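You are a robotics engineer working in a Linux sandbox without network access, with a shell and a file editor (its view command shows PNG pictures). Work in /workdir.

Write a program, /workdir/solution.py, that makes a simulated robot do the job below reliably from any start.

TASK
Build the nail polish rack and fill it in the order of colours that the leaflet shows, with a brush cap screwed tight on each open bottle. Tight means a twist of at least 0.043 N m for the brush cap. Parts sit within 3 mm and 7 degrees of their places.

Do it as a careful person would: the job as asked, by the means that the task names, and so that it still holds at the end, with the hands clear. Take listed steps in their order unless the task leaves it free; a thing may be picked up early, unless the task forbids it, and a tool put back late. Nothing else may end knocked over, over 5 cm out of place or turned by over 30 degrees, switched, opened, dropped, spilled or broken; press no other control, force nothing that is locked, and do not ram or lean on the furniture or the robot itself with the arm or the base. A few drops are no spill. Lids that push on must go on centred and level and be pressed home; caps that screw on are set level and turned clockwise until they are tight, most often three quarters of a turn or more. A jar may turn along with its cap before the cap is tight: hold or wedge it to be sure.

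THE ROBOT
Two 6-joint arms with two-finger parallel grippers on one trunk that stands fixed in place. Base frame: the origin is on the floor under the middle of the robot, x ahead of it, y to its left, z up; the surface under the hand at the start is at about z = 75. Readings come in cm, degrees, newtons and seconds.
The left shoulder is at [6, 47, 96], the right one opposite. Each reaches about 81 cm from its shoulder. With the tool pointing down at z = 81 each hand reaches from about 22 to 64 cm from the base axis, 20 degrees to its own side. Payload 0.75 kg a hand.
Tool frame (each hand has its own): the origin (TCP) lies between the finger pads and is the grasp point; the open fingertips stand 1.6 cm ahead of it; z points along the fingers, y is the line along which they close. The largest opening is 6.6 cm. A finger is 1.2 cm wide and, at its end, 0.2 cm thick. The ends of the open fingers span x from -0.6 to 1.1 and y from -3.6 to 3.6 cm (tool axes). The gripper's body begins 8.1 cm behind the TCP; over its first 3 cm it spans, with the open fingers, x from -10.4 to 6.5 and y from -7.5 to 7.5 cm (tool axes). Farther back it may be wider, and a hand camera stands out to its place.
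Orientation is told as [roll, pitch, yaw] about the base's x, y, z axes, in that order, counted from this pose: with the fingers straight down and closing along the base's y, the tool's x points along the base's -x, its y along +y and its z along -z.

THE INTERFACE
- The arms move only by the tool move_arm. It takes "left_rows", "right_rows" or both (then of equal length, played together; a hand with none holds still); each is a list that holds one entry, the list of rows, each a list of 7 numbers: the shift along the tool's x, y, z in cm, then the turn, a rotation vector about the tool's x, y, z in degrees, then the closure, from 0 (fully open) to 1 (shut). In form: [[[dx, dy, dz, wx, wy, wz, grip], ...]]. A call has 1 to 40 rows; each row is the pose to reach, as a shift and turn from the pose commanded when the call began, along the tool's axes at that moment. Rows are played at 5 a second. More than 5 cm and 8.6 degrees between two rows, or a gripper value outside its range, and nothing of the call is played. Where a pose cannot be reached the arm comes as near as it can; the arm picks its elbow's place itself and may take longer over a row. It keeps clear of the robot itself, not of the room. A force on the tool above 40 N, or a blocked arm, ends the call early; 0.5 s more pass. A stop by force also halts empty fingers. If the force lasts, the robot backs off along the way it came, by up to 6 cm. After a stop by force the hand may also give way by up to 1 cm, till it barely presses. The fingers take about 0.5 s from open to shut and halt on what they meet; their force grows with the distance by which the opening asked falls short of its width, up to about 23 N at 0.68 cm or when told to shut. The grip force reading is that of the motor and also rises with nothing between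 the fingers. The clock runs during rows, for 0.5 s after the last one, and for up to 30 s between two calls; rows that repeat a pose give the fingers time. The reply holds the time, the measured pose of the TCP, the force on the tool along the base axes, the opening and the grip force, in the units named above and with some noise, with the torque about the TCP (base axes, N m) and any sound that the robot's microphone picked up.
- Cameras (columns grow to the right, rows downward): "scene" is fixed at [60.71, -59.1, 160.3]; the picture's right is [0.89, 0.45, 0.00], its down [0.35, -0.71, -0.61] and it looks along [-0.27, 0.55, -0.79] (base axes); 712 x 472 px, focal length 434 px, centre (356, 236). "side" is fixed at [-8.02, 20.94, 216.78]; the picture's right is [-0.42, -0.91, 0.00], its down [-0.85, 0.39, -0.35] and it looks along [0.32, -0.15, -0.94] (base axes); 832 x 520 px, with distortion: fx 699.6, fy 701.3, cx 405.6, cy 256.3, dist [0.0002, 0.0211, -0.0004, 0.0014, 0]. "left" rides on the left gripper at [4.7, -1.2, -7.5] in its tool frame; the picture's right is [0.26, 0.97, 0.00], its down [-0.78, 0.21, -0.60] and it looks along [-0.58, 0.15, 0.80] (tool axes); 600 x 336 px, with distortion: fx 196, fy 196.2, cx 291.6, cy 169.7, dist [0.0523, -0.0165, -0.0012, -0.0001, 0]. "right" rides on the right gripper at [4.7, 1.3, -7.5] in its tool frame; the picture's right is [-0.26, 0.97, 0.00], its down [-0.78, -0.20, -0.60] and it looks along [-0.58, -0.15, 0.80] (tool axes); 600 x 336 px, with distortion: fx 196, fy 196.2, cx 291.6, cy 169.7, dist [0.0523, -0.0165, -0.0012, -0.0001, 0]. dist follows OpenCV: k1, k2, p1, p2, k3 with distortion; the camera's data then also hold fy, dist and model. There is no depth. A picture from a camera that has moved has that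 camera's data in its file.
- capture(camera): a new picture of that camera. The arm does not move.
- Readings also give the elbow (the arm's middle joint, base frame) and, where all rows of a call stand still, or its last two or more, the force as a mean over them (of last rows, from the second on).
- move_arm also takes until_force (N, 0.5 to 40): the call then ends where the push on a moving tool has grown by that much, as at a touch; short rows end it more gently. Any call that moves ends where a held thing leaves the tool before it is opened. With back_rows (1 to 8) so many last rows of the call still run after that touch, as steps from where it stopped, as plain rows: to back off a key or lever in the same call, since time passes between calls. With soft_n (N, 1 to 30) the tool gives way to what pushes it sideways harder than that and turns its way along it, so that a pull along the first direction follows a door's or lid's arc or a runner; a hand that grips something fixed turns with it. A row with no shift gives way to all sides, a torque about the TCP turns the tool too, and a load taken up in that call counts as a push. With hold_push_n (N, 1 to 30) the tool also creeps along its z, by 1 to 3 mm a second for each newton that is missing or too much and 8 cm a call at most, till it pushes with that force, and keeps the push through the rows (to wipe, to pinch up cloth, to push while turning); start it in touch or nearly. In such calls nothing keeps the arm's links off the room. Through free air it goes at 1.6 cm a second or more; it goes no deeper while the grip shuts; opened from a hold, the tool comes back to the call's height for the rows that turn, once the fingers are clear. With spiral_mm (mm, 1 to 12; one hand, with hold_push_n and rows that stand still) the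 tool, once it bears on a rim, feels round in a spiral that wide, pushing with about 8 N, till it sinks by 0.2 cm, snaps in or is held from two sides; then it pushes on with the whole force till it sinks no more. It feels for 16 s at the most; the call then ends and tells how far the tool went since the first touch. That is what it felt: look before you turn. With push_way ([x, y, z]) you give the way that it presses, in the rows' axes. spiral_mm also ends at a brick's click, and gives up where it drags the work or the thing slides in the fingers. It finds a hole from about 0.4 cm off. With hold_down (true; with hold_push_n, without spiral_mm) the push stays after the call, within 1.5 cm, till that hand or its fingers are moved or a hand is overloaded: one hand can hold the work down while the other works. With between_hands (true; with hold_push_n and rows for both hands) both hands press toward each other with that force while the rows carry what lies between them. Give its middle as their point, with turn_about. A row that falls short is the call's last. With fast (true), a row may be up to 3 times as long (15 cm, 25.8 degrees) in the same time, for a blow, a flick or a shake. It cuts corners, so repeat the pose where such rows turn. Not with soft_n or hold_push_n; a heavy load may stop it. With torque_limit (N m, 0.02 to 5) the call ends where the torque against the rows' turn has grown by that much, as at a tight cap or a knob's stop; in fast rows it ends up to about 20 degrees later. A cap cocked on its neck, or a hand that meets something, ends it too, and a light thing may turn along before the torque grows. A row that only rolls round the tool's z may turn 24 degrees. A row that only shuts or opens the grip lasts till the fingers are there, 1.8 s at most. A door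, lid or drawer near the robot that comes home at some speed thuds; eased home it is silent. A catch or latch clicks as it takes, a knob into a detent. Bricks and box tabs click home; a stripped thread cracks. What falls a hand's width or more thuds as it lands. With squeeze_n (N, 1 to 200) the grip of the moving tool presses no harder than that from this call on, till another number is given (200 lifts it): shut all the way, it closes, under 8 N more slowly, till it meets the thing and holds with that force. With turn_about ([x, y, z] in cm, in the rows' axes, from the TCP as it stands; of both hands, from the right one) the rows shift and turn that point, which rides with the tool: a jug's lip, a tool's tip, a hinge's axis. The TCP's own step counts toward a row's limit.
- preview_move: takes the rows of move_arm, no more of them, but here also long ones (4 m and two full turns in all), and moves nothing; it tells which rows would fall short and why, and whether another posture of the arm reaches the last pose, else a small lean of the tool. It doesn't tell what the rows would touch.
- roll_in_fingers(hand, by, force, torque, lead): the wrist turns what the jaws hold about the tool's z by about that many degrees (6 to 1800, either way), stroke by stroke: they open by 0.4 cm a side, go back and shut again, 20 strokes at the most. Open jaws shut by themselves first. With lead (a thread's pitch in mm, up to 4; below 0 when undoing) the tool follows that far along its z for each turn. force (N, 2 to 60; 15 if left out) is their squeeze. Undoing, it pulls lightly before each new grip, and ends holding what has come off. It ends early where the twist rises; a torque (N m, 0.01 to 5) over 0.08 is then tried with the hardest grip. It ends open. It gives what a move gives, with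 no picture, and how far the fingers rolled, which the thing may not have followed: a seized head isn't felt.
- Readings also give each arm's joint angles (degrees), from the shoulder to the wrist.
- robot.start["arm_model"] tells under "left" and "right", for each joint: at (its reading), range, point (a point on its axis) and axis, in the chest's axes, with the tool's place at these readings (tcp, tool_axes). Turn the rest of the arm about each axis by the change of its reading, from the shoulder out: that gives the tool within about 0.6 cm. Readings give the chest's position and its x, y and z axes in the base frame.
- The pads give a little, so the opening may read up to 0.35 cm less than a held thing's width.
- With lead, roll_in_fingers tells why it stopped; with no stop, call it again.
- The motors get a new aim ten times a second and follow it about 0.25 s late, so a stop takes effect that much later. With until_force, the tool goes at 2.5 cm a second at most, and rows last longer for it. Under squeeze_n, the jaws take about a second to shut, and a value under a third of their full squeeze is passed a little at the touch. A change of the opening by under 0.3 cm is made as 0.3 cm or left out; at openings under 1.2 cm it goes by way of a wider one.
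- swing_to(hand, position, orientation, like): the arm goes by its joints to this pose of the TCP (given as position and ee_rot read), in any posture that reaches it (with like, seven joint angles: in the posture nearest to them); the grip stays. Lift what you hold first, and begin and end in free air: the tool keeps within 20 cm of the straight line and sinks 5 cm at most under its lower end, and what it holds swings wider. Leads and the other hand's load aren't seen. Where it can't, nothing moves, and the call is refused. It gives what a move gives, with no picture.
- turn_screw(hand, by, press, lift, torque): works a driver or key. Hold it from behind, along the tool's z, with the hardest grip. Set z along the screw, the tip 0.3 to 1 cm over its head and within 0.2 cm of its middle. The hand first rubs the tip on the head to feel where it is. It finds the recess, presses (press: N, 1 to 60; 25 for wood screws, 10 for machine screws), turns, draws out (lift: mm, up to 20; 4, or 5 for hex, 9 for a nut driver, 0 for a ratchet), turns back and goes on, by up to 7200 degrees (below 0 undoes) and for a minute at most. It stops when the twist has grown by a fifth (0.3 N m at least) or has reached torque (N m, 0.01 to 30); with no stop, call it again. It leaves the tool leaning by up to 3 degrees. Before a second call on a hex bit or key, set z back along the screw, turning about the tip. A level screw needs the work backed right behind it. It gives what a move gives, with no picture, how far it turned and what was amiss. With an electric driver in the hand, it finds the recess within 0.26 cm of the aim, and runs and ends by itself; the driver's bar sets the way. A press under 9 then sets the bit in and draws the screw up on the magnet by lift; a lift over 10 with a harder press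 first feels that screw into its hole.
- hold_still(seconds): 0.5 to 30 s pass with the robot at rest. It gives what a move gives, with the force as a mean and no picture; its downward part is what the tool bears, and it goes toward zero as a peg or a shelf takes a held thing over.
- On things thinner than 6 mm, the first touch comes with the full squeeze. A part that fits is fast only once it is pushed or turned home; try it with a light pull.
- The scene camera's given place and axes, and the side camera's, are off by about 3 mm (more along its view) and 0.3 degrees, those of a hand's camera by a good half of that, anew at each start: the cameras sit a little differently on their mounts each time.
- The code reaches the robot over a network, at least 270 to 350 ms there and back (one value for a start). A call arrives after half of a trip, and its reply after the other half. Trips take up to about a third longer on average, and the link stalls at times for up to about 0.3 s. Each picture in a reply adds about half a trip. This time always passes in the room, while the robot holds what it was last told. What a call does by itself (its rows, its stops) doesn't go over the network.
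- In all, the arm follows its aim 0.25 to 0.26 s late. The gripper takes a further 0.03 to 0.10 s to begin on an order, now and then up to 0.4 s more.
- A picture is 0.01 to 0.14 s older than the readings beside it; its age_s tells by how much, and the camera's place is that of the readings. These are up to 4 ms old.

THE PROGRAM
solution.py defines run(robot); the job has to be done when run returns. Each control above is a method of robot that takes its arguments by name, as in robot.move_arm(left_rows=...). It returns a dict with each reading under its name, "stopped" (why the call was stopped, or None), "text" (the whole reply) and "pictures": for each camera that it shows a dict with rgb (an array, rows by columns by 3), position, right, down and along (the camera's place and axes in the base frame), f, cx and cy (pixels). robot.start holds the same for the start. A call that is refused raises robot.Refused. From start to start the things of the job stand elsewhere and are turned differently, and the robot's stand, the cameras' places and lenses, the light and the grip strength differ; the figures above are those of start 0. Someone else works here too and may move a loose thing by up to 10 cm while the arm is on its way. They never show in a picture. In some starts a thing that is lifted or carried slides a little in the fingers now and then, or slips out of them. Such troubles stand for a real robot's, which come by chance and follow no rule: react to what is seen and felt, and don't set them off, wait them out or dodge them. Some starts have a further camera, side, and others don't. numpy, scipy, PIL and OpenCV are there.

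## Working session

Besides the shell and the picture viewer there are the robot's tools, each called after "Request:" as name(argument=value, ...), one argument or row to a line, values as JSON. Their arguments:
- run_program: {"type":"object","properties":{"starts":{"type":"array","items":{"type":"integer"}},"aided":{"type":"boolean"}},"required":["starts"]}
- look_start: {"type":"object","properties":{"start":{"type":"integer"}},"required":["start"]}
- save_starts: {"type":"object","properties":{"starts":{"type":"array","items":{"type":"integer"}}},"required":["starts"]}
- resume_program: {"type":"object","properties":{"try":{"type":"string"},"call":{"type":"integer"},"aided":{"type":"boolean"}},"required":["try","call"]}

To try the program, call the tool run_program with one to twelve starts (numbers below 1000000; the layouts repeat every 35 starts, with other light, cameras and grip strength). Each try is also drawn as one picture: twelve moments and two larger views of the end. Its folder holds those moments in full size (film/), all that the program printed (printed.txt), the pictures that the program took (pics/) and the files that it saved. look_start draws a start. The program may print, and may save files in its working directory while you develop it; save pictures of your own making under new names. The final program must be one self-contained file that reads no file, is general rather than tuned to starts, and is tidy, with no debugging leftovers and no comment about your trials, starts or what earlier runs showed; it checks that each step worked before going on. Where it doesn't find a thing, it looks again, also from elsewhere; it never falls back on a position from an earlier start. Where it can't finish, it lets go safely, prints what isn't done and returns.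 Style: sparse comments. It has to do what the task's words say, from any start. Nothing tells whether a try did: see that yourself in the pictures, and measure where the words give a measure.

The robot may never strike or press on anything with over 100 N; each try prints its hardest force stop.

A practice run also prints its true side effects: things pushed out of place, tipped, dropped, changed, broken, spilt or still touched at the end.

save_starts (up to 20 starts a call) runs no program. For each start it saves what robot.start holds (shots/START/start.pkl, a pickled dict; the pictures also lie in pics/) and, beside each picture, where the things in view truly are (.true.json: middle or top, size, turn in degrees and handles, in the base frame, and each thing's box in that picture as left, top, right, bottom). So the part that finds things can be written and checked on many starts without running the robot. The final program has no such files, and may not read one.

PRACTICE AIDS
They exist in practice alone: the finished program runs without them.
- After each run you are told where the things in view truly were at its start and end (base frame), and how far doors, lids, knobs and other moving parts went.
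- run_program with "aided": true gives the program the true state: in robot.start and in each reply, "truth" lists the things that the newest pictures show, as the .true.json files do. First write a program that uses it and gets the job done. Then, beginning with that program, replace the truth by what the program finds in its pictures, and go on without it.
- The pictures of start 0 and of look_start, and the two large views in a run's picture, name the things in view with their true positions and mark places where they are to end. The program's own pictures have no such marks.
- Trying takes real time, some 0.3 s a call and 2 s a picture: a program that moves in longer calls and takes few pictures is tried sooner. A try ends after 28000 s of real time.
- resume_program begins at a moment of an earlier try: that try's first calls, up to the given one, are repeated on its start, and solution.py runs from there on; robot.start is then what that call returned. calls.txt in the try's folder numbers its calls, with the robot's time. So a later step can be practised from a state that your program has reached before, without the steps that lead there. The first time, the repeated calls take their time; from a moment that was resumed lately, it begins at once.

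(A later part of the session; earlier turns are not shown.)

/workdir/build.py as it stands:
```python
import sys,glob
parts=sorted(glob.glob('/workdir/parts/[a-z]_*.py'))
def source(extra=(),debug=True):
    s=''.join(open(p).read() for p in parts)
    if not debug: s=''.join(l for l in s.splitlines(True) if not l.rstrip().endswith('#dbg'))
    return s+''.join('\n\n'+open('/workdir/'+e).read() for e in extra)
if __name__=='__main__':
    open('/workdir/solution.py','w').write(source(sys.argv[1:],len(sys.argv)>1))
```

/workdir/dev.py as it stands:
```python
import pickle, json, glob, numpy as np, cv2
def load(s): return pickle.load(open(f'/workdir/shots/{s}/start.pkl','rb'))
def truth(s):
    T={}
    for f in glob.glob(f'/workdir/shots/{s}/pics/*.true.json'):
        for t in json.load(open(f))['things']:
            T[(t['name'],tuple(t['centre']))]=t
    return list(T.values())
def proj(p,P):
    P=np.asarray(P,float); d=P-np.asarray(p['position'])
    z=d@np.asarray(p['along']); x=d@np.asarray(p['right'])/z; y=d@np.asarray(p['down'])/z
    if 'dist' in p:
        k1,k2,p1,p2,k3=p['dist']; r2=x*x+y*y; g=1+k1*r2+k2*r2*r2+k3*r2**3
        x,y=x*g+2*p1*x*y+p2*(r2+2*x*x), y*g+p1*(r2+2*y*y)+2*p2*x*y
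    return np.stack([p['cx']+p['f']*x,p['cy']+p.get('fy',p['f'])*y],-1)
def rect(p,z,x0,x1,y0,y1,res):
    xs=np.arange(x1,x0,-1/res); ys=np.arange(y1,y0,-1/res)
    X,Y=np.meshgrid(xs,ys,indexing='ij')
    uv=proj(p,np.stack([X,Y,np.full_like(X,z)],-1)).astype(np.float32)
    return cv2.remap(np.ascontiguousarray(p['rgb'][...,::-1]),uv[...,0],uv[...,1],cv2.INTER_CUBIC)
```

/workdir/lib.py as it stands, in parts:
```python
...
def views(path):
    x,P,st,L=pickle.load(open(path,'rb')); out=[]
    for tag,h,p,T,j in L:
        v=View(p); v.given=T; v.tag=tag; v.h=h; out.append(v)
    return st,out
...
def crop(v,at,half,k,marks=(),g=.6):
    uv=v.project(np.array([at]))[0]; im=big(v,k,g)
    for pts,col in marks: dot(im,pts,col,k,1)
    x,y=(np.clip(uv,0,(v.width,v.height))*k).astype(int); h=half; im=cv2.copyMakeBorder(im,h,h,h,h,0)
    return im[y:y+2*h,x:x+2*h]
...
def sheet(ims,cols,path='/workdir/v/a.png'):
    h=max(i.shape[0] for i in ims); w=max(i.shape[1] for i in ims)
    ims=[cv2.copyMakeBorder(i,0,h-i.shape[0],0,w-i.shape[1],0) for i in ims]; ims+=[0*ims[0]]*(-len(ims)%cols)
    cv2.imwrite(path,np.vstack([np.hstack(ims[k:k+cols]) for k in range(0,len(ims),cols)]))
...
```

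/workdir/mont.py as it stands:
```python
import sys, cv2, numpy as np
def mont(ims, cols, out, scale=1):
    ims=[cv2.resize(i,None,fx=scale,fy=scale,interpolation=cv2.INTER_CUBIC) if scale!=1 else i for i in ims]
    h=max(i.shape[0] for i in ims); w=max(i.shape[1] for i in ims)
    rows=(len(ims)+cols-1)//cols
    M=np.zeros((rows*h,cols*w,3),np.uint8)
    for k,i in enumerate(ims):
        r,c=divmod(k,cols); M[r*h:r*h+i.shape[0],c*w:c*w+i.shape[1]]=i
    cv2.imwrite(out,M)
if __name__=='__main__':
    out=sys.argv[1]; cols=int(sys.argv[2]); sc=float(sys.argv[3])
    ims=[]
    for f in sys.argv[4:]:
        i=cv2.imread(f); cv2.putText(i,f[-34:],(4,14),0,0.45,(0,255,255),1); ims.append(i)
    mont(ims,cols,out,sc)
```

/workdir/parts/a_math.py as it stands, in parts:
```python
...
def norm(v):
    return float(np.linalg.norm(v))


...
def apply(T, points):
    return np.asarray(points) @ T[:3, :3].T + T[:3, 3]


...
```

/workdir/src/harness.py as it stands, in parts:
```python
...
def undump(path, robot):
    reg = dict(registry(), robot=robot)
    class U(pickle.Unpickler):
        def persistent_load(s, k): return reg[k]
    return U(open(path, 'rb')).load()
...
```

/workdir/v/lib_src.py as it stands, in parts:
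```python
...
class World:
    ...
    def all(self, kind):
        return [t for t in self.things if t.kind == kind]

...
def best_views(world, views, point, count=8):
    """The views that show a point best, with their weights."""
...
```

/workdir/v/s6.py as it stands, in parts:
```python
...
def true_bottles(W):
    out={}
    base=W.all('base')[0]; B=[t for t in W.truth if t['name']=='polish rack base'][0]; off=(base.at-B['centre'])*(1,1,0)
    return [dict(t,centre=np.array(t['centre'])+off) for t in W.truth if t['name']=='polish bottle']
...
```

```bash
cd /workdir && cat parts/i_plan.py parts/j_handle.py; cat lib.py; cat v/t4.py; cat src/harness.py src/y1.py
```

```text
# ---------------------------------------------------------------- choosing grasps

MOST_TILT = 62


class Grasps:
    """All ways to pinch one kind of thing, as tool poses in the thing's frame."""

    def __init__(self, shape, *families):
        found = []
        for point, depth, width, closings, leans, cost in families:
            for closing, tilt in itertools.product(closings, leans):
                pointing = turn(heading(closing) * tilt) @ -UP
                T = pose(frame(pointing, cross(heading(closing), pointing)), point) @ shift(-PAD_X, 0, depth - TIP)
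                found.append((T, width, cost, len(closings) > 4))
        self.T, self.width, self.cost, self.round = (np.array([f[k] for f in found]) for k in range(4))
        self.own, self.checked = Solids([(pose(), shape.solids)]), {}

    def fits(self, k):
        if k not in self.checked:
            self.checked[k] = self.own.distance(apply(self.T[k], gripper_skin(self.width[k] + 0.7)), 0.3).min() > 0.1
        return self.checked[k]


def tilts(most, step=7.5):
    return np.arange(-most, most + (most < 180), step)


BODY_GRASPS = [((0, 0, z), 0.7, 2 * BODY_HALF, SQUARE, tilts(180), cost) for z, cost in ((2.1, 0), (2.55, 0.1), (3.0, 0.4))]
GRASPS = {
    SIDE: Grasps(SIDE, *[((0, y, z), 0.9, 0.6, (0, 180), tilts(60), cost)
                         for y, z, cost in ((0.6, -1.0, 0), (2.2, -0.8, 0.2), (-1, -1.2, 0.4), (4, 0.6, 0.6))]),
    TIER: Grasps(TIER, *[((x, 0, 0.3), 0.65, 4.2, (90, 270), tilts(60), 0.3 * abs(x)) for x in (0, -1.5, 1.5, -3, 3)]),
    BOTTLE[False]: Grasps(BOTTLE[False], *BODY_GRASPS, ((0, 0, 4.4), 0.35, 2 * NECK_RADIUS, ALL_ROUND, tilts(180, 15), 2.5)),
    BOTTLE[True]: Grasps(BOTTLE[True], *BODY_GRASPS, ((0, 0, 5.3), 0.8, 1.7, ALL_ROUND, tilts(180, 15), 0.8)),
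    CAP: Grasps(CAP, *[((0, 0, 1.8), depth, 1.7, ALL_ROUND, tilts(180), cost) for depth, cost in ((0.95, 0), (0.6, 0.2))])}
SKIN_MARGIN = np.minimum(0.08 + 0.05 * (TIP - gripper_skin(0)[:, 2]), 0.8)


def way_out(T):
    """Upward, but between the fingers."""
    return unit(UP - T[2, 1] * T[:3, 1])


def backed(T, height):
    return shift(height * way_out(T)) @ T


def clearance(solids, T, opening):
    """The room that the hand has at T and on its way there."""
    skin = apply(T, gripper_skin(opening))
    room = (solids.distance(skin, 1.4) - SKIN_MARGIN).min()
    for height in (0.9, 2.0, 4.0):
        if room > -0.3:
            room = min(room, (solids.distance(skin + height * way_out(T), 1.4) - SKIN_MARGIN).min())
    return room


class Station:
    """A pose of a thing, with what it costs to take it there or to let it go there."""

    def __init__(self, world, thing, T, solids, taking, weight, goal=None):
        self.world, self.T, self.solids, self.taking, self.goal = world, T, solids, taking, goal
        self.grasps, self.costs, self.rooms = GRASPS[thing.shape], {}, {}
        self.tools = T @ self.grasps.T
        tilt = np.arccos(np.clip(-self.tools[:, 2, 2], -1, 1)) / RAD
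        self.least = np.where(tilt < MOST_TILT, weight * (tilt / 40) ** 2 + (self.tools[:, 2, 1] / 0.35) ** 2, np.inf)

    def opening(self, k):
        """The best opening for a grasp and the room that it leaves."""
        if k not in self.rooms:
            best = (-np.inf, 0)
            for extra in (1.8, 1.2, 0.8) if self.taking else (1.2, 0.7):
                opening = min(self.grasps.width[k] + extra, OPEN)
                inside = extra / 2 - (0.25 if self.taking else 0)
                if inside > best[0]:
                    best = max(best, (min(clearance(self.solids, self.tools[k], opening), inside), opening))
            self.rooms[k] = best
        return self.rooms[k]

    def cost(self, arm, k):
        if (arm, k) not in self.costs:
            self.costs[arm, k] = self.least[k] + self.strain(arm, k)
        return self.costs[arm, k]

    def strain(self, arm, k):
        q = arm.solve(self.tools[k])
        reach = joint_room(q)
        if reach < 0 or joint_room(arm.solve(backed(self.tools[k], 5))) < -3 or not self.grasps.fits(k):
            return np.inf
        room = self.opening(k)[0]
        if room < -0.15 or self.solids.distance(forearm_skin(arm, q)).min() < 1.5:
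            return np.inf
        return max(0, 1 - reach / 14) ** 2 * 1.5 + max(0, 1 - room / 0.4) ** 2 * 1.5


class Leg:
    """One carry: which hand takes a thing how, and where it sets it down."""

    def __init__(self, cost=np.inf, arm=None, k=None, start=None, end=None):
        self.cost, self.arm, self.k, self.start, self.end = cost, arm, k, start, end


def best_leg(arms, start, ends, bound=np.inf, shunned=lambda arm, k: 0):
    least = np.array([start.least + end.least + start.grasps.cost for end in ends])
    best = Leg(bound)
    for index in np.argsort(least, None):
        e, k = divmod(int(index), least.shape[1])
        if least[e, k] >= best.cost:
            break
        for arm in arms:
            cost = start.grasps.cost[k] + shunned(arm, k) + start.cost(arm, k)
            if cost + ends[e].least[k] < best.cost:
                cost += ends[e].cost(arm, k)
                if cost < best.cost:
                    best = Leg(cost, arm, k, start, ends[e])
    return best


# ---------------------------------------------------------------- taking things and putting them down

PECKS = 0.15 * np.array([(0, 0), (0, 0), (1, 0), (-1, 0), (0, 1), (0, -1), (0, 0)])


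class Lost(Failed):
    """A thing is not where it was thought to be."""


class Place:
    """Where a thing is to go. Its lowest point leads, and meets a rim at each of the heights in mouths."""

    def __init__(self, holder, local, lead=(0, 0, 0), mouths=(), sway=0.0, twirl=0.0, slack=0.3):
        self.holder, self.local, self.lead, self.mouths = holder, local, np.array(lead, float), mouths
        self.sway, self.twirl, self.slack = sway, twirl, slack

    @property
    def T(self):
        return self.local if self.holder is None else self.holder.T @ self.local

    def offset(self, thing):
        return apply(thing.T, self.lead) - apply(self.T, self.lead)

    def rise(self, thing):
        """How far any part of the thing stands above where it belongs."""
        return (apply(thing.T, thing.shape.skin) - apply(self.T, thing.shape.skin))[:, 2].max()


def confirm(world, thing, views, spread):
    """Look for a thing where it should be, then around there."""
    found = world.track(thing, views)
    if found is False:
        thing.doubt(spread)
        found = world.track(thing, views, 0.6)
    return found


def take(world, thing, leg):
    arm, grasps, k = leg.arm, leg.start.grasps, leg.k
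    width, opening = grasps.width[k], leg.start.opening(k)[1]

    def tool(height):
        return backed(thing.T @ grasps.T[k], height)

    arm.open_to(opening)
    world.go(arm, tool(5.5))
    for height, step in ((2.0, 0.8), (0, 0.5)):
        thing.doubt((0.05, 0.05, 0.02, 0.3, 0.3, 1))
        if confirm(world, thing, world.look(arm), (0.6, 0.6, 0.2, 3, 3, 12)) is False:
            raise Lost(f'the {thing} is not where it was')
        if height and norm(arm.miss(tool(5.5))) > 0.5:
            arm.line(tool(5.0))
        arm.line(tool(height), step)
    arm.trim(tool(0), 0.14, tries=3)
    held = untwist(inv(arm.T) @ thing.T @ grasps.T[k]) * (1, 0, 1, 0, 1, 0)
    log('at grasp', arm.miss(tool(0)), state(arm))  #dbg
    arm.send([arm.command] * 4, [1 - (opening + width) / 2 / OPEN, 1 - width / OPEN, 1])
    if abs(arm.width + 0.1 - width) > 0.3:
        arm.open_to(opening)
        arm.line(backed(arm.T, 5))
        raise Lost(f'the {thing} is not between the fingers')
    thing.put(twist(held) @ inv(grasps.T[k]), (0.12, 0.03, 0.12, 1.2, 2.5, 4 if grasps.round[k] else 1.2), arm)
    arm.held = thing
    arm.line(shift(0, 0, 1.6) @ arm.T, 0.5)
    arm.line(backed(arm.T, 2.5))
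    check_hold(world, arm, [arm])
    log('in hand', untwist(thing.local @ grasps.T[k]), thing.spread_from(arm, (0, 0, 0)), arm.width)  #dbg


def check_hold(world, arm, eyes):
    """See that the hand still has its thing, and how."""
    thing = arm.held
    if arm.width < 0.25:
        arm.held = None
        thing.hand_over(None)
        raise Lost(f'the {thing} has slipped out of the fingers')
    thing.doubt((0.03, 0.005, 0.03, 0.1, 0.6, 0.1))
    return confirm(world, thing, world.look(*eyes), (0.4, 0.02, 0.4, 1, 10, 1))


def put(world, thing, leg, watched=False):
    arm, place = leg.arm, leg.end.goal
    eyes = [arm]

    def tool(height, aside=(0, 0)):
        return shift(aside[0], aside[1], height) @ place.T @ inv(thing.local)

    def height():
        return place.offset(thing)[2]

    def observe(watch):
        if watch and len(eyes) == 1 and world.turn_to(world.other(arm), thing, unlike=[arm.view.T[:3, 3]]):
            eyes.append(world.other(arm))
        check_hold(world, arm, eyes)

    def press(to, aside, force, sway=0.0):
        before = height()
        arm.press(tool(to, aside), apply(thing.T, place.lead), force, sway, sway * place.twirl)
        log('press', to, force, sway, place.offset(thing), state(arm))  #dbg
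        return before - height()

    def enter(mouth, aside):
        arm.line(tool(mouth + 0.3, aside), 0.4)
        arm.trim(tool(mouth + 0.3, aside), 0.08, apply(thing.local, place.lead), weights=(1, 1, 0.3))
        log('near', place.offset(thing))  #dbg
        press(mouth - 0.5, aside, 0, place.sway)
        for force in (1.5, 2.5):
            if height() > mouth - 0.4:
                press(height() - 0.2, aside, force, 0.2)
        return height() < mouth - 0.4

    def sink():
        force = 1.0
        while height() > 0.05 and force < 6:
            if press(max(height() - 0.4, -0.15), place.offset(thing), force, 0.15 * (force > 1 and height() > 0.2)) < 0.1:
                force += 2
        arm.line(arm.T, free=False)

    top = max(place.mouths, default=0)
    world.go(arm, tool(top + 3))
    observe(False)
    for attempt, aside in enumerate(PECKS @ place.T[:2, :2].T):
        arm.line(tool(top + 0.9), 0.5)
        observe(watched or attempt)
        log('hover', place.offset(thing), thing.spread_from(place.holder or arm, place.lead))  #dbg
        checkpoint(world, 'hover')  #dbg
        if all(enter(mouth, aside) for mouth in place.mouths):
            sink()
        thing.doubt((0.05, 0.01, 0.05, 0.5, 2, 0.5))
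        observe(False)
        log('sunk', place.offset(thing), gap(thing.T, place.T)[1], place.rise(thing))  #dbg
        if place.rise(thing) < place.slack:
            return let_go(arm, place.holder, leg.end.opening(leg.k)[1])
        arm.line(tool(top + 0.5, place.offset(thing)), 0.3)
    raise Failed(f'the {thing} does not go in')


def let_go(arm, holder, opening):
    thing, arm.held = arm.held, None
    thing.hand_over(holder)
    arm.send([arm.command] * 4, [1 - arm.width / OPEN, 1 - (arm.width + opening) / 2 / OPEN, 1 - opening / OPEN])
    arm.line(backed(arm.T, 5), 0.6)
    thing.doubt((0.08, 0.08, 0.08, 1, 1, 1))


# ---------------------------------------------------------------- the rack's places

SIDE_HEIGHT, ROW_Y = BASE_TOP - SIDE_FOOT, np.mean(SLOT_Y)


def tier_pose(row):
    return shift(0, ROW_Y + row * ROW_PITCH, SIDE_HEIGHT + SIDE_STEP + row * ROW_RISE + 0.8)


def side_places(base, x):
    return [Place(base, shift(x, ROW_Y, SIDE_HEIGHT), (0, 0, -4.4), [1.0], 0.12, 3)]


def tier_places(base, row):
    return [Place(base, tier_pose(row) @ pose(rz(a)), (0, 0, -0.8), [TAB_HEIGHT], 0.15, 6) for a in (0, 180)]


def bottle_places(base, row, column):
    pocket = tier_pose(row) @ shift(column * POCKET_PITCH, 0, 0.8 - POCKET_DEPTH)
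    return [Place(base, pocket @ pose(rz(a)), mouths=[POCKET_DEPTH], twirl=20) for a in SQUARE]


def cap_places(bottle):
    mouths = [NECK_TOP - BRUSH_TIP - CAP_SEAT, NECK_TOP - CAP_SEAT]
    return [Place(bottle, flat(0, 0, CAP_SEAT, a), (0, 0, BRUSH_TIP), mouths, slack=0.7) for a in ALL_ROUND]


def direct_leg(world, thing, places):
    solids = world.obstacles(without=[thing])
    ends = [Station(world, thing, place.T, solids, False, 1.0, place) for place in places]
    return best_leg(world.arms.values(), Station(world, thing, thing.T, solids, True, 0.5), ends)
import build,pickle,sys,glob,json,os,time
exec(compile(build.source(),'/workdir/v/lib_src.py','exec')); open('/workdir/v/lib_src.py','w').write(build.source())
from mont import mont
from dev import load,truth
np.set_printoptions(precision=2,suppress=True,linewidth=190)
def log(*a): pass
class Stub:
    def __init__(s,start): s.start=start
def dot(im,uv,col,k=1,r=.6):
    for u in uv:
        if np.abs(u).max()<3000: cv2.circle(im,(int(((u[0]+.5)*k-.5)*16),int(((u[1]+.5)*k-.5)*16)),int(r*16),col,-1,cv2.LINE_AA,4)
def big(v,k=1,g=.75):
    im=np.clip(255*(v.rgb[...,::-1]/255.)**g,0,255).astype(np.uint8)
    return cv2.resize(im,None,fx=k,fy=k,interpolation=cv2.INTER_CUBIC) if k!=1 else im
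def views(path):
    x,P,st,L=pickle.load(open(path,'rb')); out=[]
    for tag,h,p,T,j in L:
        v=View(p); v.given=T; v.tag=tag; v.h=h; out.append(v)
    return st,out
def ortho(v,T,xr,yr,res,g=.7):
    """picture of the plane z=0 of frame T; x right, y up"""
    X,Y=np.meshgrid(np.arange(xr[0],xr[1],1/res),np.arange(yr[1],yr[0],-1/res)); uv=v.project(apply(T,np.dstack([X,Y,0*X]))).astype(np.float32)
    return cv2.remap(big(v,1,g),uv,None,cv2.INTER_CUBIC)
def grid(im,xr,yr,res,step=1):
    for x in np.arange(np.ceil(xr[0]),xr[1],step):
        cv2.putText(im,'%d'%x,(int((x-xr[0])*res)-4,im.shape[0]-3),0,.35,(0,255,255),1)
        for y in np.arange(np.ceil(yr[0]),yr[1],step): cv2.circle(im,(int(round((x-xr[0])*res)),int(round((yr[1]-y)*res))),1,(0,0,255),-1)
    for y in np.arange(np.ceil(yr[0]),yr[1],step): cv2.putText(im,'%d'%y,(1,int((yr[1]-y)*res)+4),0,.35,(0,255,255),1)
    return im
import io,traceback
_log=log
exec(open('/workdir/src/harness.py').read()); log=_log
def rundir(r): return sorted(glob.glob('/workdir/runs/%s*'%r))[0]
def ck(r,n):
    return undump('%s/ck_%04d.pkl'%(rundir(r),n),None)
def picture(r,name):
    f='%s/pics/%s'%(rundir(r),name); p=json.load(open(f+'.json')); p=p.get('camera',p) if isinstance(p.get('camera'),dict) else p
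    p['rgb']=cv2.imread(f+'.png')[...,::-1]; return p
def pic(W,r,name,width=None):
    p=picture(r,name); h=name.split('_')[1]
    if h not in W.arms: return View(p)
    a=W.arms[h]; a.joints=inverse(shift(-SHOULDER[h])@View(p).given@inv(a.eye))
    if width is not None: a.width=width
    return View(p,a)
def crop(v,at,half,k,marks=(),g=.6):
    uv=v.project(np.array([at]))[0]; im=big(v,k,g)
    for pts,col in marks: dot(im,pts,col,k,1)
    x,y=(np.clip(uv,0,(v.width,v.height))*k).astype(int); h=half; im=cv2.copyMakeBorder(im,h,h,h,h,0)
    return im[y:y+2*h,x:x+2*h]
def outline(v,shape,T,blockers=None):
    s=Sight(v,shape.edges,inv(v.T)@T,blockers or Solids([(T,shape.solids)]))
    return s.lay(np.zeros(6))[0] if s.count else np.zeros((0,2))
def sheet(ims,cols,path='/workdir/v/a.png'):
    h=max(i.shape[0] for i in ims); w=max(i.shape[1] for i in ims)
    ims=[cv2.copyMakeBorder(i,0,h-i.shape[0],0,w-i.shape[1],0) for i in ims]; ims+=[0*ims[0]]*(-len(ims)%cols)
    cv2.imwrite(path,np.vstack([np.hstack(ims[k:k+cols]) for k in range(0,len(ims),cols)]))
def world(r):
    f=sorted(glob.glob(rundir(r)+'/ck_*'))[-1]; W=undump(f,None); return W
def surveyed(run='038'):
    for d in sorted(glob.glob('/workdir/runs/%s_*'%run),key=lambda d:int(d.split('start')[1])):
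        W=undump(sorted(glob.glob(d+'/ck_*'))[-1],None); W.number=int(d.split('start')[1]); yield W
from lib import *
import lib
sys.path.insert(0,'v'); from s6 import true_bottles
ims=[]; L_=[]
lib.log=lambda *a:L_.append(a)
def short(x): return ' '.join(('%.2f'%y).replace('0.','.') for y in x)
for W in surveyed(os.environ.get('R','038')):
    if len(sys.argv)>1 and str(W.number) not in sys.argv[1:]: continue
    t0=time.time(); tr=W.all('tray'); mid=(tr[0].at+tr[1].at)/2; V=W.views['right']; learn_white(W,W.arms['right'],V,mid); learn_white(W,W.arms['left'],W.views['left'],mid)
    W.edge=find_table_edge(W,V+W.views['left'],mid); L=true_bottles(W)
    lf=W.all('leaflet')[0]; lf.put(flat(mid[0] + 18.4, mid[1], TABLE + 0.4, -90) @ pose(rx(60)), (1, 1, 0.3, 0.5, 1, 1.5)); ok=W.track(lf,V,.3)
    find_dryer(W,V,mid); print('start',W.number,ok,*L_[-1])
    grid=patch(mid,(-24,32),(-57,5),.4,76.9)
    for c in PAINTS:
        b=W.add('bottle',BOTTLE[True],NOWHERE,np.ones(6),c); ok=find_small(W,b,V,grid); capped=b.shape is BOTTLE[True]; T=b.T
        ctr=apply(T,(0,0,3.55 if capped else 2.4)); t=min(L,key=lambda t:norm(t['centre']-ctr)); dy=wrap(yaw_of(T)-t['yaw'],90) if t['tilt']<30 else 0; dt=angle(T[:3,2],UP)-t['tilt']
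        bad=not ok or capped!=(max(t['size'])>6) or norm(ctr-t['centre'])>.35 or abs(dy)>4 or abs(dt)>4
        if bad or L_[-1][-1]<.55: print('  ',c,ok,short(L_[-1][2]),'|',short(L_[-1][3:]),'cap' if capped else 'open',short(ctr-t['centre']),'tilt %.0f/%.0f yaw %.0f'%(angle(T[:3,2],UP),t['tilt'],dy))
    o=[]
    for k in range(5):
        b=W.add('cap',CAP,NOWHERE,np.ones(6)); L_.clear(); ok=find_small(W,b,V,grid); o.append(short(L_[-1][3:])+('' if ok else ' X') if L_ else '-')
    W.things.pop(); print('   caps',o,'%.0fs'%(time.time()-t0))
    for v in V+W.views['left']+W.fixed: v.cache={}
    dump(W,'v/w%d.pkl'%W.number)
import pickle, os, io, time, traceback
np.set_printoptions(precision=2, suppress=True, linewidth=200)
LOGF = None
def log(*a):
    global LOGF
    if LOGF is None: LOGF = open('log.txt', 'w')
    print(*[('%.2f' % x if isinstance(x, float) else x) for x in a], file=LOGF, flush=True)
def registry():
    r = {k: v for k, v in globals().items() if isinstance(v, (type, Shape)) and getattr(v, '__module__', __name__) == Shape.__module__}
    for k, d in globals().items():
        if isinstance(d, dict) and not k.startswith('_'):
            r.update({f'{k}[{j}]': v for j, v in d.items() if isinstance(v, Shape)})
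    return r
class Counted:
    def __init__(s, robot, n=0): s.r = robot; s.n = n; s.start = robot.start; s.Refused = robot.Refused; s.truth = robot.start.get('truth'); s.time = 0; s.last = None
    def __getattr__(s, k):
        f = getattr(s.r, k)
        def call(**a):
            s.n += 1; r = f(**a); s.last = r if 'left_ft_force' in r else s.last; s.time = r.get('time', s.time)
            if r.get('truth'): s.truth = r['truth']
            if r.get('stopped'): log('   #%d stopped:' % s.n, r['stopped'])
            for l in r['text'].split('\n'):
                if l and not l.startswith(('time','left_','right_','left joints','right joints','chest','truth','stops so','stopped')) and k!='capture': log('   #%d' % s.n, l[:400])
            return r
        return call
def dump(obj, path):
    reg = {id(v): k for k, v in registry().items()}
    class P(pickle.Pickler):
        def persistent_id(s, o):
            if isinstance(o, (Counted,)): return 'robot'
            return reg.get(id(o))
    with open(path, 'wb') as f: P(f).dump(obj)
def undump(path, robot):
    reg = dict(registry(), robot=robot)
    class U(pickle.Unpickler):
        def persistent_load(s, k): return reg[k]
    return U(open(path, 'rb')).load()
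def checkpoint(W, name):
    dump(W, 'ck_%04d.pkl' % W.robot.n); log('== ck', W.robot.n, name, 't=%.0f' % W.robot.time, 'cpu=%.0f' % time.process_time())
def resumed(robot):
    if robot.start.get('time', 1) == 0: return None
    d, n = open('/workdir/resume.txt').read().split()
    return undump('/workdir/runs/%s/ck_%04d.pkl' % (d, int(n)), Counted(robot, int(n)))
def run(robot):
    R=Counted(robot); W=World(R); TR={}
    cap=robot.capture
    class Rob:
        start=robot.start; Refused=robot.Refused
        def __getattr__(s,k): return getattr(robot,k)
        def capture(s,**a):
            r=cap(**a)
            for t in r.get('truth',[]): TR[(t['name'],tuple(np.round(t['centre'],0)))]=t
            return r
    R.r=Rob()
    try:
        W.fixed,W.views=survey(W)
    except Exception:
        log(traceback.format_exc()); print('FAIL'); return
    W.truth=list(TR.values())
    for v in W.fixed+W.views['left']+W.views['right']: v.cache={}
    for t in W.things:
        n={'tier':'pocket tier','side':'stepped side','base':'polish rack base'}.get(t.kind)
        if n:
            u=min([x for x in W.truth if x['name']==n],key=lambda x:norm(x['centre']-t.at)); log('RES',t.kind,t.at-u['centre'],wrap(yaw_of(t.T)-u['yaw'],180 if t.kind=='tier' else 360))
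    import resource; log('rss',resource.getrusage(0).ru_maxrss//1024); checkpoint(W,'surveyed')
```

```bash
cd /workdir && cat src/x5.py; echo ------; cat src/x2.py; echo -----; cat src/xc.py src/xd.py; cat v/s6.py v/s8.py v/s3.py
```

```text
def run(robot):
    W=resumed(robot); base=W.base; by=lambda c:[t for t in W.things if t.colour==c][0]; cap=W.cap; bot=by('pink')
    a=W.arms['left']; C=cap.T
    def roll(to,step,down=0,**o):
        n=int(abs(to-a.command[5])/step)+1; c0=a.command.copy(); c1=inverse(shift(0,0,-down)@forward(c0)); c1[5]=to
        r=a.send([c0+(c1-c0)*(k+1)/n for k in range(n)][:40],**o)
        if r['stopped']: a.command=a.q.copy()
        return r
    def centre(h):
        T=a.T; T=pose(rz(yaw_of(T@inv(pose(FINGERS_DOWN))))@FINGERS_DOWN,apply(C,(0,0,2.1)))@shift(0,0,.8-TIP-h); a.line(shift(0,0,.5)@T,.4); a.line(T,.2); log('centred',a.miss(T),a.sense)
    def rep(tag):
        r=W.robot.last; tq=r['left_wrist_torque']; e=(a.q-a.command)[5]; a.look(); log(tag,'q6 %.1f'%a.q[5],a.T[:3,3],'tq',tq,'e6 %.2f'%e,state(a),tru(W,'brush cap',cap.at),tru(W,'polish bottle',bot.at+2*UP))
    for st in range(2):
        a.open_to(3); roll(-160,22); centre(-.33-.3*st); a.send([a.command]*6,[1-2.2/OPEN,1],squeeze_n=15); rep('shut')
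        if st==0: roll(165,22,.3,torque_limit=.08); rep('stroke')
    checkpoint(W,'stroke 3')
    for lim in(.04,.05,.06,.08,.1,.13,.16,.2,.25,.3,.4):
        if a.q[5]>130: break
        roll(min(a.command[5]+75,165),2,.05,torque_limit=lim); rep('%.3f'%lim)
    a.open_to(3); rep('open')
------
def run(robot):
    W=resumed(robot) or setup(robot); a=W.arms['left']; base=W.base
    def grasp(tilt=20,y=-2.5,depth=.75):
        R=ry(0)@frame(np.array([0,np.sin(tilt*RAD),-np.cos(tilt*RAD)]),-EY)
        return pose(R,(-9.265,y,BASE_TOP-depth))@shift(-PAD_X,0,-TIP)
    G=grasp(15)
    W.go(a,shift(0,0,4)@base.T@G); a.open_to(1.95); see(W,[a],[base]); 
    T=shift(0,0,1.2)@base.T@G; a.line(T); log('line',state(a,T)); see(W,[a],[base]); T=shift(0,0,1.2)@base.T@G
    for k in range(4): a.trim(T,.04,tries=1); log('trim',state(a,T))
    T=base.T@G; a.line(T,.4); log('down',state(a,T)); see(W,[a],[base])
    a.open_to(0); log('shut',state(a,T)); see(W,[a],[base]); checkpoint(W,'pinched')
    B=base.T
    for name,Bn in(('pull',shift(-9,0,0)@B),('turn',shift(-9,0,0)@B@pose(rz(25))),('back',shift(-9,-2,0)@B@pose(rz(0)))):
        G=inv(base.T)@a.T; T=Bn@G; T[2,3]=a.T[2,3]; a.line(T,.6); log(name,state(a,T)); base.put(a.T@inv(G),(1,1,.1,.5,.5,8)); see(W,[a],[base]+W.all('tray'))
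        log('   want',Bn[:3,3],yaw_of(Bn),'est',base.at,yaw_of(base.T),'true',[(t['centre'],t['yaw'],t['tilt']) for t in get(W,'polish rack base')])
    a.open_to(1.95); a.line(shift(0,0,4)@a.T); W.park(a)
-----
def tpose(t): return flat(*t['centre'],t['yaw'])
def get(W,n): return [t for t in W.robot.truth if t['name']==n]
def see(W,arms,things,tag=''):
    V=[a.look() for a in arms]; o=[]
    for t in things:
        m=W.track(t,V)
        if m: o.append('%s b%.1f n%d s%.2f x%.0f%s'%(t.kind,m.blur,m.total,m.support,m.surprise,'' if m.taken else ' NO'))
    log('#%d'%W.robot.n,tag,*o); return V
def setup(robot):
    W=World(Counted(robot)); B=get(W,'polish rack base')[0]
    base=W.base=W.add('base',BASE,flat(*B['centre'][:2],75.75,B['yaw']),(.3,.3,.02,.03,.03,1))
    for t in get(W,'pocket tier'): W.add('tier',TIER,tpose(t),(.2,.2,.2,3,3,1))
    for t in get(W,'stepped side'): W.add('side',SIDE,tpose(t),(.2,.2,.1,1,1,1))
    W.truth0=W.robot.truth
    for t in get(W,'polish bottle'): W.fixtures.append((shift(t['centre']),np.array([rod(1.9,(-3,3.6))])))
    W.fixtures.append((shift(base.at[0]+17,base.at[1],75),np.array([solid((0,20),both(24),(0,28))])))
    vs=[View(robot.start['pictures']['scene'])]
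    for h,y in(('left',33),('right',-28)):
        p=Plan((44,base.at[1]+y),28,75.6,.5); W.add('tray',TRAY[h],scan(p,p.slopes(vs,.6),TRAY_PATTERN,range(-6,7,3),1)[0][1],(1,1,.02,.03,.03,2))
    for a in W.arms.values(): a.sweep([W.raised(a,a.q,6),PARKED[a.name]])
    for h,a in W.arms.items():
        sy=1 if h=='left' else -1; home=lambda p,k:UP+k*unit((SHOULDER[h]-p)*(1,1,0)); tray=base.at+(0,sy*30,0); n=0
        for p,d,k,rolls in((base.at,32,.5,(0,70,140)),((base.at+tray)/2,30,0,(120,-130)),(base.at,24,.8,(-100,-30)),(tray,28,0,(-40,40,130))):
            for r in rolls:
                q=W.viewpoint(a,p,d,home(p,k),r)
                if q is None: continue
                W.go(a,q); v,=see(W,[a],[base]+W.all('tray')+W.all('tier')+W.all('side'),'cal'); n+=1
                if n<4: W.find_fingers(a,v)
        W.park(a)
    for t in W.things: log(t.kind,t.at,yaw_of(t.T))
    checkpoint(W,'calibrated'); return W
def state(a,T=None):
    r=a.robot.last; h=a.name
    return 'miss %s e %s F %s w %.2f g %.0f'%(None if T is None else np.r_[a.miss(T),turn_of(a.T[:3,:3]@T[:3,:3].T)],a.q-a.command,r.get(h+'_mean force',r[h+'_ft_force']),a.width,r[h+'_grasp_force'])
def tilted(tilt,towards,closing):
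    """tool rotation: pointing down, leaning so that it points along +towards; y along closing"""
    z=-UP*np.cos(tilt*RAD)+np.asarray(towards,float)*np.sin(tilt*RAD); return frame(z,cross(closing,z))
def tip_at(R,p): return pose(R,p)@shift(-PAD_X,0,-TIP)
def tru(W,name,near):
    L=get(W,name)
    if not L: return None
    t=min(L,key=lambda t:norm(np.array(t['centre'])-near)); return t['centre'],t['yaw'],t['tilt']
def pick(W,a,t,G,opening,lift=3,squeeze=200,spread=(.15,.05,.15,1.5,3,1.5)):
    W.go(a,shift(0,0,5)@t.T@G); a.open_to(opening); see(W,[a],[t],'pre')
    a.line(shift(0,0,1.5)@t.T@G); see(W,[a],[t],'near'); T=t.T@G
    a.line(T,.5); log('down',state(a,T)); a.trim(T,.12,tries=2); log('trim',state(a,T))
    L=inv(a.T)@t.T; a.open_to(0,squeeze_n=squeeze); log('shut',state(a,T)); L[1,3]=inv(G)[1,3]
    t.put(L,spread,a); a.held=t; T=shift(0,0,lift)@a.T; a.line(T,.5); log('lift',state(a,T)); see(W,[a],[t],'held'); log('in hand',untwist(t.local@G),t.spread_from(a,(0,0,0)))
def observer(W,b,p,ideal,dist=(20,25,30)):
    best=None
    for d in dist:
        for az in range(0,360,20):
            for el in(25,35,50):
                dv=heading(az)*np.cos(el*RAD)+UP*np.sin(el*RAD); c=angle(dv,ideal)+d*2
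                if best and c>best[0]: continue
                for r in(0,180,90,-90):
                    q=W.viewpoint(b,p,d,dv,r,3)
                    if q is not None: best=(c,q); break
    W.go(b,best[1])
def pack(v,tag=''): return (tag,v.arm.name,dict(rgb=v.rgb,f=v.focal[0],fy=v.focal[1],cx=v.centre[0]+.5,cy=v.centre[1]+.5,dist=v.lens,position=v.given[:3,3],right=v.given[:3,0],along=v.given[:3,2]),v.T,None)
def nearest_view(W,b,p,ideal,dist,room=1.5):
    S=W.obstacles(b)
    C=[(angle(dv,ideal)+3*abs(d-dist),d,dv) for d in(dist,dist+3,dist+6) for az in range(0,360,15) for el in range(-10,90,10) for dv in[heading(az)*np.cos(el*RAD)+UP*np.sin(el*RAD)]]
    for c,d,dv in sorted(C,key=lambda x:x[0])[:300]:
        for r in range(0,360,30):
            q=W.viewpoint(b,S,p,d,dv,r,room)
            if q is not None: log('view',c,d,dv,r,q); return q

def study(W,b,t,dirs,name):
    a=W.other(b); L=[]; TS=[]; p=apply(t.T,(0,0,2))
    for d,dv in dirs:
        q=nearest_view(W,b,p,dv,d); st=W.route(b,q)
        if st is None: continue
        b.sweep(st); V=W.look(b,a); L+=[pack(v) for v in V]; TS+=[t.T,t.T]
    pickle.dump((TS,None,None,L),open(name+'.pkl','wb')); W.park(b)
COL='red orange yellow green teal blue purple pink brown'.split()
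def carry(W,t,places,watched=False):
    t0=time.process_time(); leg=direct_leg(W,t,places); k=leg.k
    log('LEG',str(t),leg.cost,leg.arm.name,leg.start.grasps.width[k],'tilts',angle(leg.start.tools[k][:3,2],-UP),angle(leg.end.tools[k][:3,2],-UP),leg.start.opening(k),leg.end.opening(k),time.process_time()-t0)
    take(W,t,leg); put(W,t,leg,watched); W.track(t,W.look(leg.arm)); log('END',leg.end.goal.offset(t),gap(t.T,leg.end.goal.T)[1],tru(W,{'tier':'pocket tier','bottle':'polish bottle','cap':'brush cap','side':'stepped side'}[t.kind],t.at))
    return leg
from lib import *
COL='red orange yellow green teal blue purple pink brown'.split()
def white(W,views):
    tr=W.all('tray'); mid=(tr[0].at+tr[1].at)/2; P=patch(mid,(-18,17),(-45,45),1.5)-(0,0,1.6)
    S=Solids([(t.T,t.shape.solids) for t in W.things]); P=P[S.distance(P)>1.5]; out=[]
    for v in views:
        uv=v.project(P); s=apply(inv(v.T),P); ok=v.shows(uv)&(s[:,2]>.55*np.linalg.norm(s,axis=1))&~S.hide(v.T[:3,3],P)
        out.append(v.sample(v.image,uv[None])[0][ok])
    return np.median(np.vstack(out),0)
def true_bottles(W):
    out={}
    base=W.all('base')[0]; B=[t for t in W.truth if t['name']=='polish rack base'][0]; off=(base.at-B['centre'])*(1,1,0)
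    return [dict(t,centre=np.array(t['centre'])+off) for t in W.truth if t['name']=='polish bottle']
if __name__=='__main__':
  D=[]; BG=[]
  for W in surveyed():
    V=W.views['right']; w=white(W,V); wl=white(W,W.views['left']); L=true_bottles(W); print(W.number,w,wl,len(L))
    Ts=[]
    for t in L:
        capped=max(t['size'])>6; h=7.1 if capped else 4.8
        Ts.append(flat(*t['centre'],t['yaw'])@shift(0,0,-h/2) if t['tilt']<2 else None)
    S=Solids([(t.T,t.shape.solids) for t in W.things]+[(T,BOTTLE[max(t['size'])>6].solids) for T,t in zip(Ts,L) if T is not None])
    for T,t in zip(Ts,L):
        if T is None: continue
        P=[];N=[]
        for a in SQUARE:
            for u in(-.5,0,.5):
                for z in(.9,1.7,2.6): P.append(heading(a)*1.35+heading(a+90)*u+z*UP);N.append(heading(a))
        P=apply(T,P);N=np.array(N)@T[:3,:3].T; cs=[]
        for v in V:
            uv=v.project(P); s=apply(inv(v.T),P); ok=v.shows(uv)&(s[:,2]>.55*np.linalg.norm(s,axis=1))&~S.hide(v.T[:3,3],P)&(dots(unit(v.T[:3,3]-P),N)>.35)&(np.linalg.norm(s,axis=1)<45)
            cs.append(v.sample(v.image,uv[None])[0][ok])
        D.append((W.number,max(t['size'])>6,np.vstack(cs)/w))
    tr=W.all('tray')[1]; P=apply(tr.T,patch((0,0),(-14,14),(-13,13),.7)*(1,1,0)); P=P[np.min([np.linalg.norm((P-t['centre'])[:,:2],axis=1) for t in L],0)>2.3]
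    for v in V:
        uv=v.project(P); s=apply(inv(v.T),P); ok=v.shows(uv)&(s[:,2]>.55*np.linalg.norm(s,axis=1))&~S.hide(v.T[:3,3],P)&(np.linalg.norm(s,axis=1)<45)
        BG.append(v.sample(v.image,uv[None])[0][ok]/w)
  pickle.dump((D,np.vstack(BG)),open('v/col.pkl','wb'))
  im=np.full((800,1600,3),60,np.uint8)
  def plot(c,n):
    c=c[np.random.permutation(len(c))[:n]]; l=np.log(c+.08)
    u=l[:,0]-l[:,1]; v=l[:,1]-l[:,2]; L=l.mean(1)
    for i in range(len(c)):
        col=tuple(int(x) for x in np.clip(c[i,::-1]*220,0,255))
        cv2.circle(im,(int(400+u[i]*260),int(400-v[i]*260)),1,col,-1)
        if u[i]>.05 and v[i]>-.4: cv2.circle(im,(int(850+u[i]*500),int(50-L[i]*400)),1,col,-1)
  plot(np.vstack(BG),4000)
  for n,c,x in D: plot(x,120)
  cv2.line(im,(400,0),(400,800),(0,0,0)); cv2.line(im,(0,400),(800,400),(0,0,0)); cv2.imwrite('v/a.png',im)
from lib import *
sys.path.insert(0,'v'); from s6 import white
SH=np.array([(0,0,255),(0,128,255),(0,255,255),(0,200,0),(200,200,0),(255,60,0),(200,0,160),(200,150,255),(20,50,130),(0,0,0),(255,255,255),(150,170,170),(110,130,150),(140,165,185)])
ims=[]
for a in sys.argv[1:]:
    n,i=a.split(':'); W=world('038_start'+n); V=W.views['right']; w=white(W,V); v=V[int(i)]
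    P=PALETTE[tone_cell(v.image/w)]; im=P@SH+(1-P.sum(2,keepdims=True))*np.array([128,255,128]); im[~v.clear]=im[~v.clear]*.3+60
    ims+=[big(v,1.4,.8)[:360],cv2.resize(im.astype(np.uint8),None,fx=1.4,fy=1.4)[:360]]
sheet(ims,2)
from lib import *
r=sys.argv[1]; f=sorted(glob.glob(rundir(r)+'/ck_*'))[-1]; W=undump(f,None)
V=W.views[sys.argv[2]]; idx=[int(i) for i in sys.argv[3:]] or range(len(V))
sheet([big(V[i],1,.8) for i in idx],3 if len(idx)>4 else 2)
```

View /workdir/start0/pics/000_scene.png

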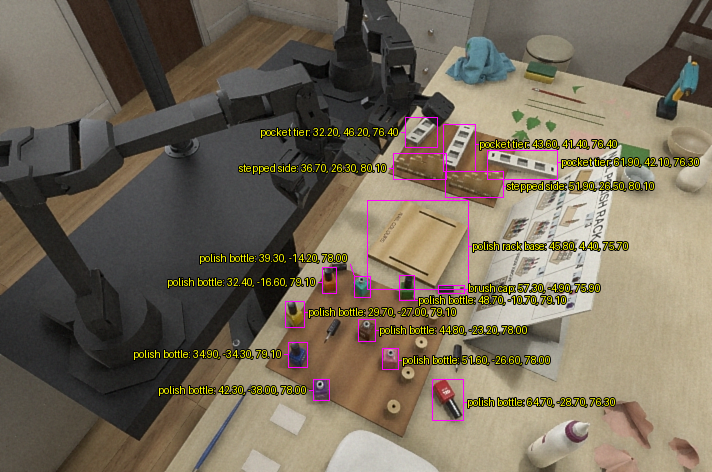

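```bash
cd /workdir && cat > v/u1.py <<'E'
from lib import *
sys.path.insert(0,'v'); from s6 import true_bottles
ims=[]
for n in (0,2,4,6,7,10,11,13,15,16,22,26):
    W=undump('v/w%d.pkl'%n,None); V=W.views['right']; L=true_bottles(W)
    others=[apply(t.T,(0,0,2.4)) for t in W.all('bottle') if t.colour!='brown']
    t=max(L,key=lambda t:min(norm(t['centre']-o) for o in others))
    W.things=[x for x in W.things if x.colour!='brown' and x.kind!='cap']
    bv=best_views(W,V,t['centre'],4); print(n,t['centre'],t['tilt'],[round(w,2) for v,w in bv],W.arms['right'].white)
    for v,w in (bv+bv)[:4]: ims.append(crop(v,t['centre'],90,4,g=.8))
sheet(ims,8)
E
./py v/u1.py
```

```text
0 [ 44.92 -23.24  78.  ] 0 [np.float64(0.97), np.float64(0.81), np.float64(0.74), np.float64(0.65)] [154. 138. 110.]
2 [ 44.04 -41.16  78.  ] 0 [np.float64(0.96), np.float64(0.92), np.float64(0.85), np.float64(0.66)] [162. 149. 119.]
4 [ 38.22 -45.55  78.  ] 0 [np.float64(0.75), np.float64(0.67), np.float64(0.57), np.float64(0.56)] [187. 165. 127.]
6 [ 33.24 -17.65  76.3 ] 90 [np.float64(0.94), np.float64(0.91), np.float64(0.89), np.float64(0.81)] [181. 169. 141.]
7 [ 26.28 -36.55  78.  ] 0 [np.float64(0.87), np.float64(0.87), np.float64(0.67), np.float64(0.56)] [184. 166. 132.]
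10 [ 34.57 -22.87  78.  ] 0 [np.float64(1.0), np.float64(0.98), np.float64(0.89), np.float64(0.87)] [212. 210. 180.]
11 [ 67.97 -32.69  76.3 ] 90 [np.float64(0.94), np.float64(0.81), np.float64(0.76), np.float64(0.41)] [205. 179. 138.]
13 [ 57.45 -29.66  78.  ] 0 [np.float64(1.32), np.float64(0.99), np.float64(0.95), np.float64(0.87)] [177.  164.  137.5]
15 [ 42.69 -17.17  78.  ] 0 [np.float64(0.89), np.float64(0.87), np.float64(0.87), np.float64(0.84)] [214. 193. 157.]
16 [ 42.85 -44.52  77.4 ] 0 [np.float64(1.02), np.float64(0.9), np.float64(0.84), np.float64(0.76)] [203. 181. 145.]
22 [ 37.19 -14.04  77.6 ] 18 [np.float64(0.98), np.float64(0.85), np.float64(0.85), np.float64(0.85)] [185. 172. 141.]
26 [ 58.15 -49.72  78.  ] 0 [np.float64(0.95), np.float64(0.88), np.float64(0.73), np.float64(0.55)] [187. 177. 150.]
```

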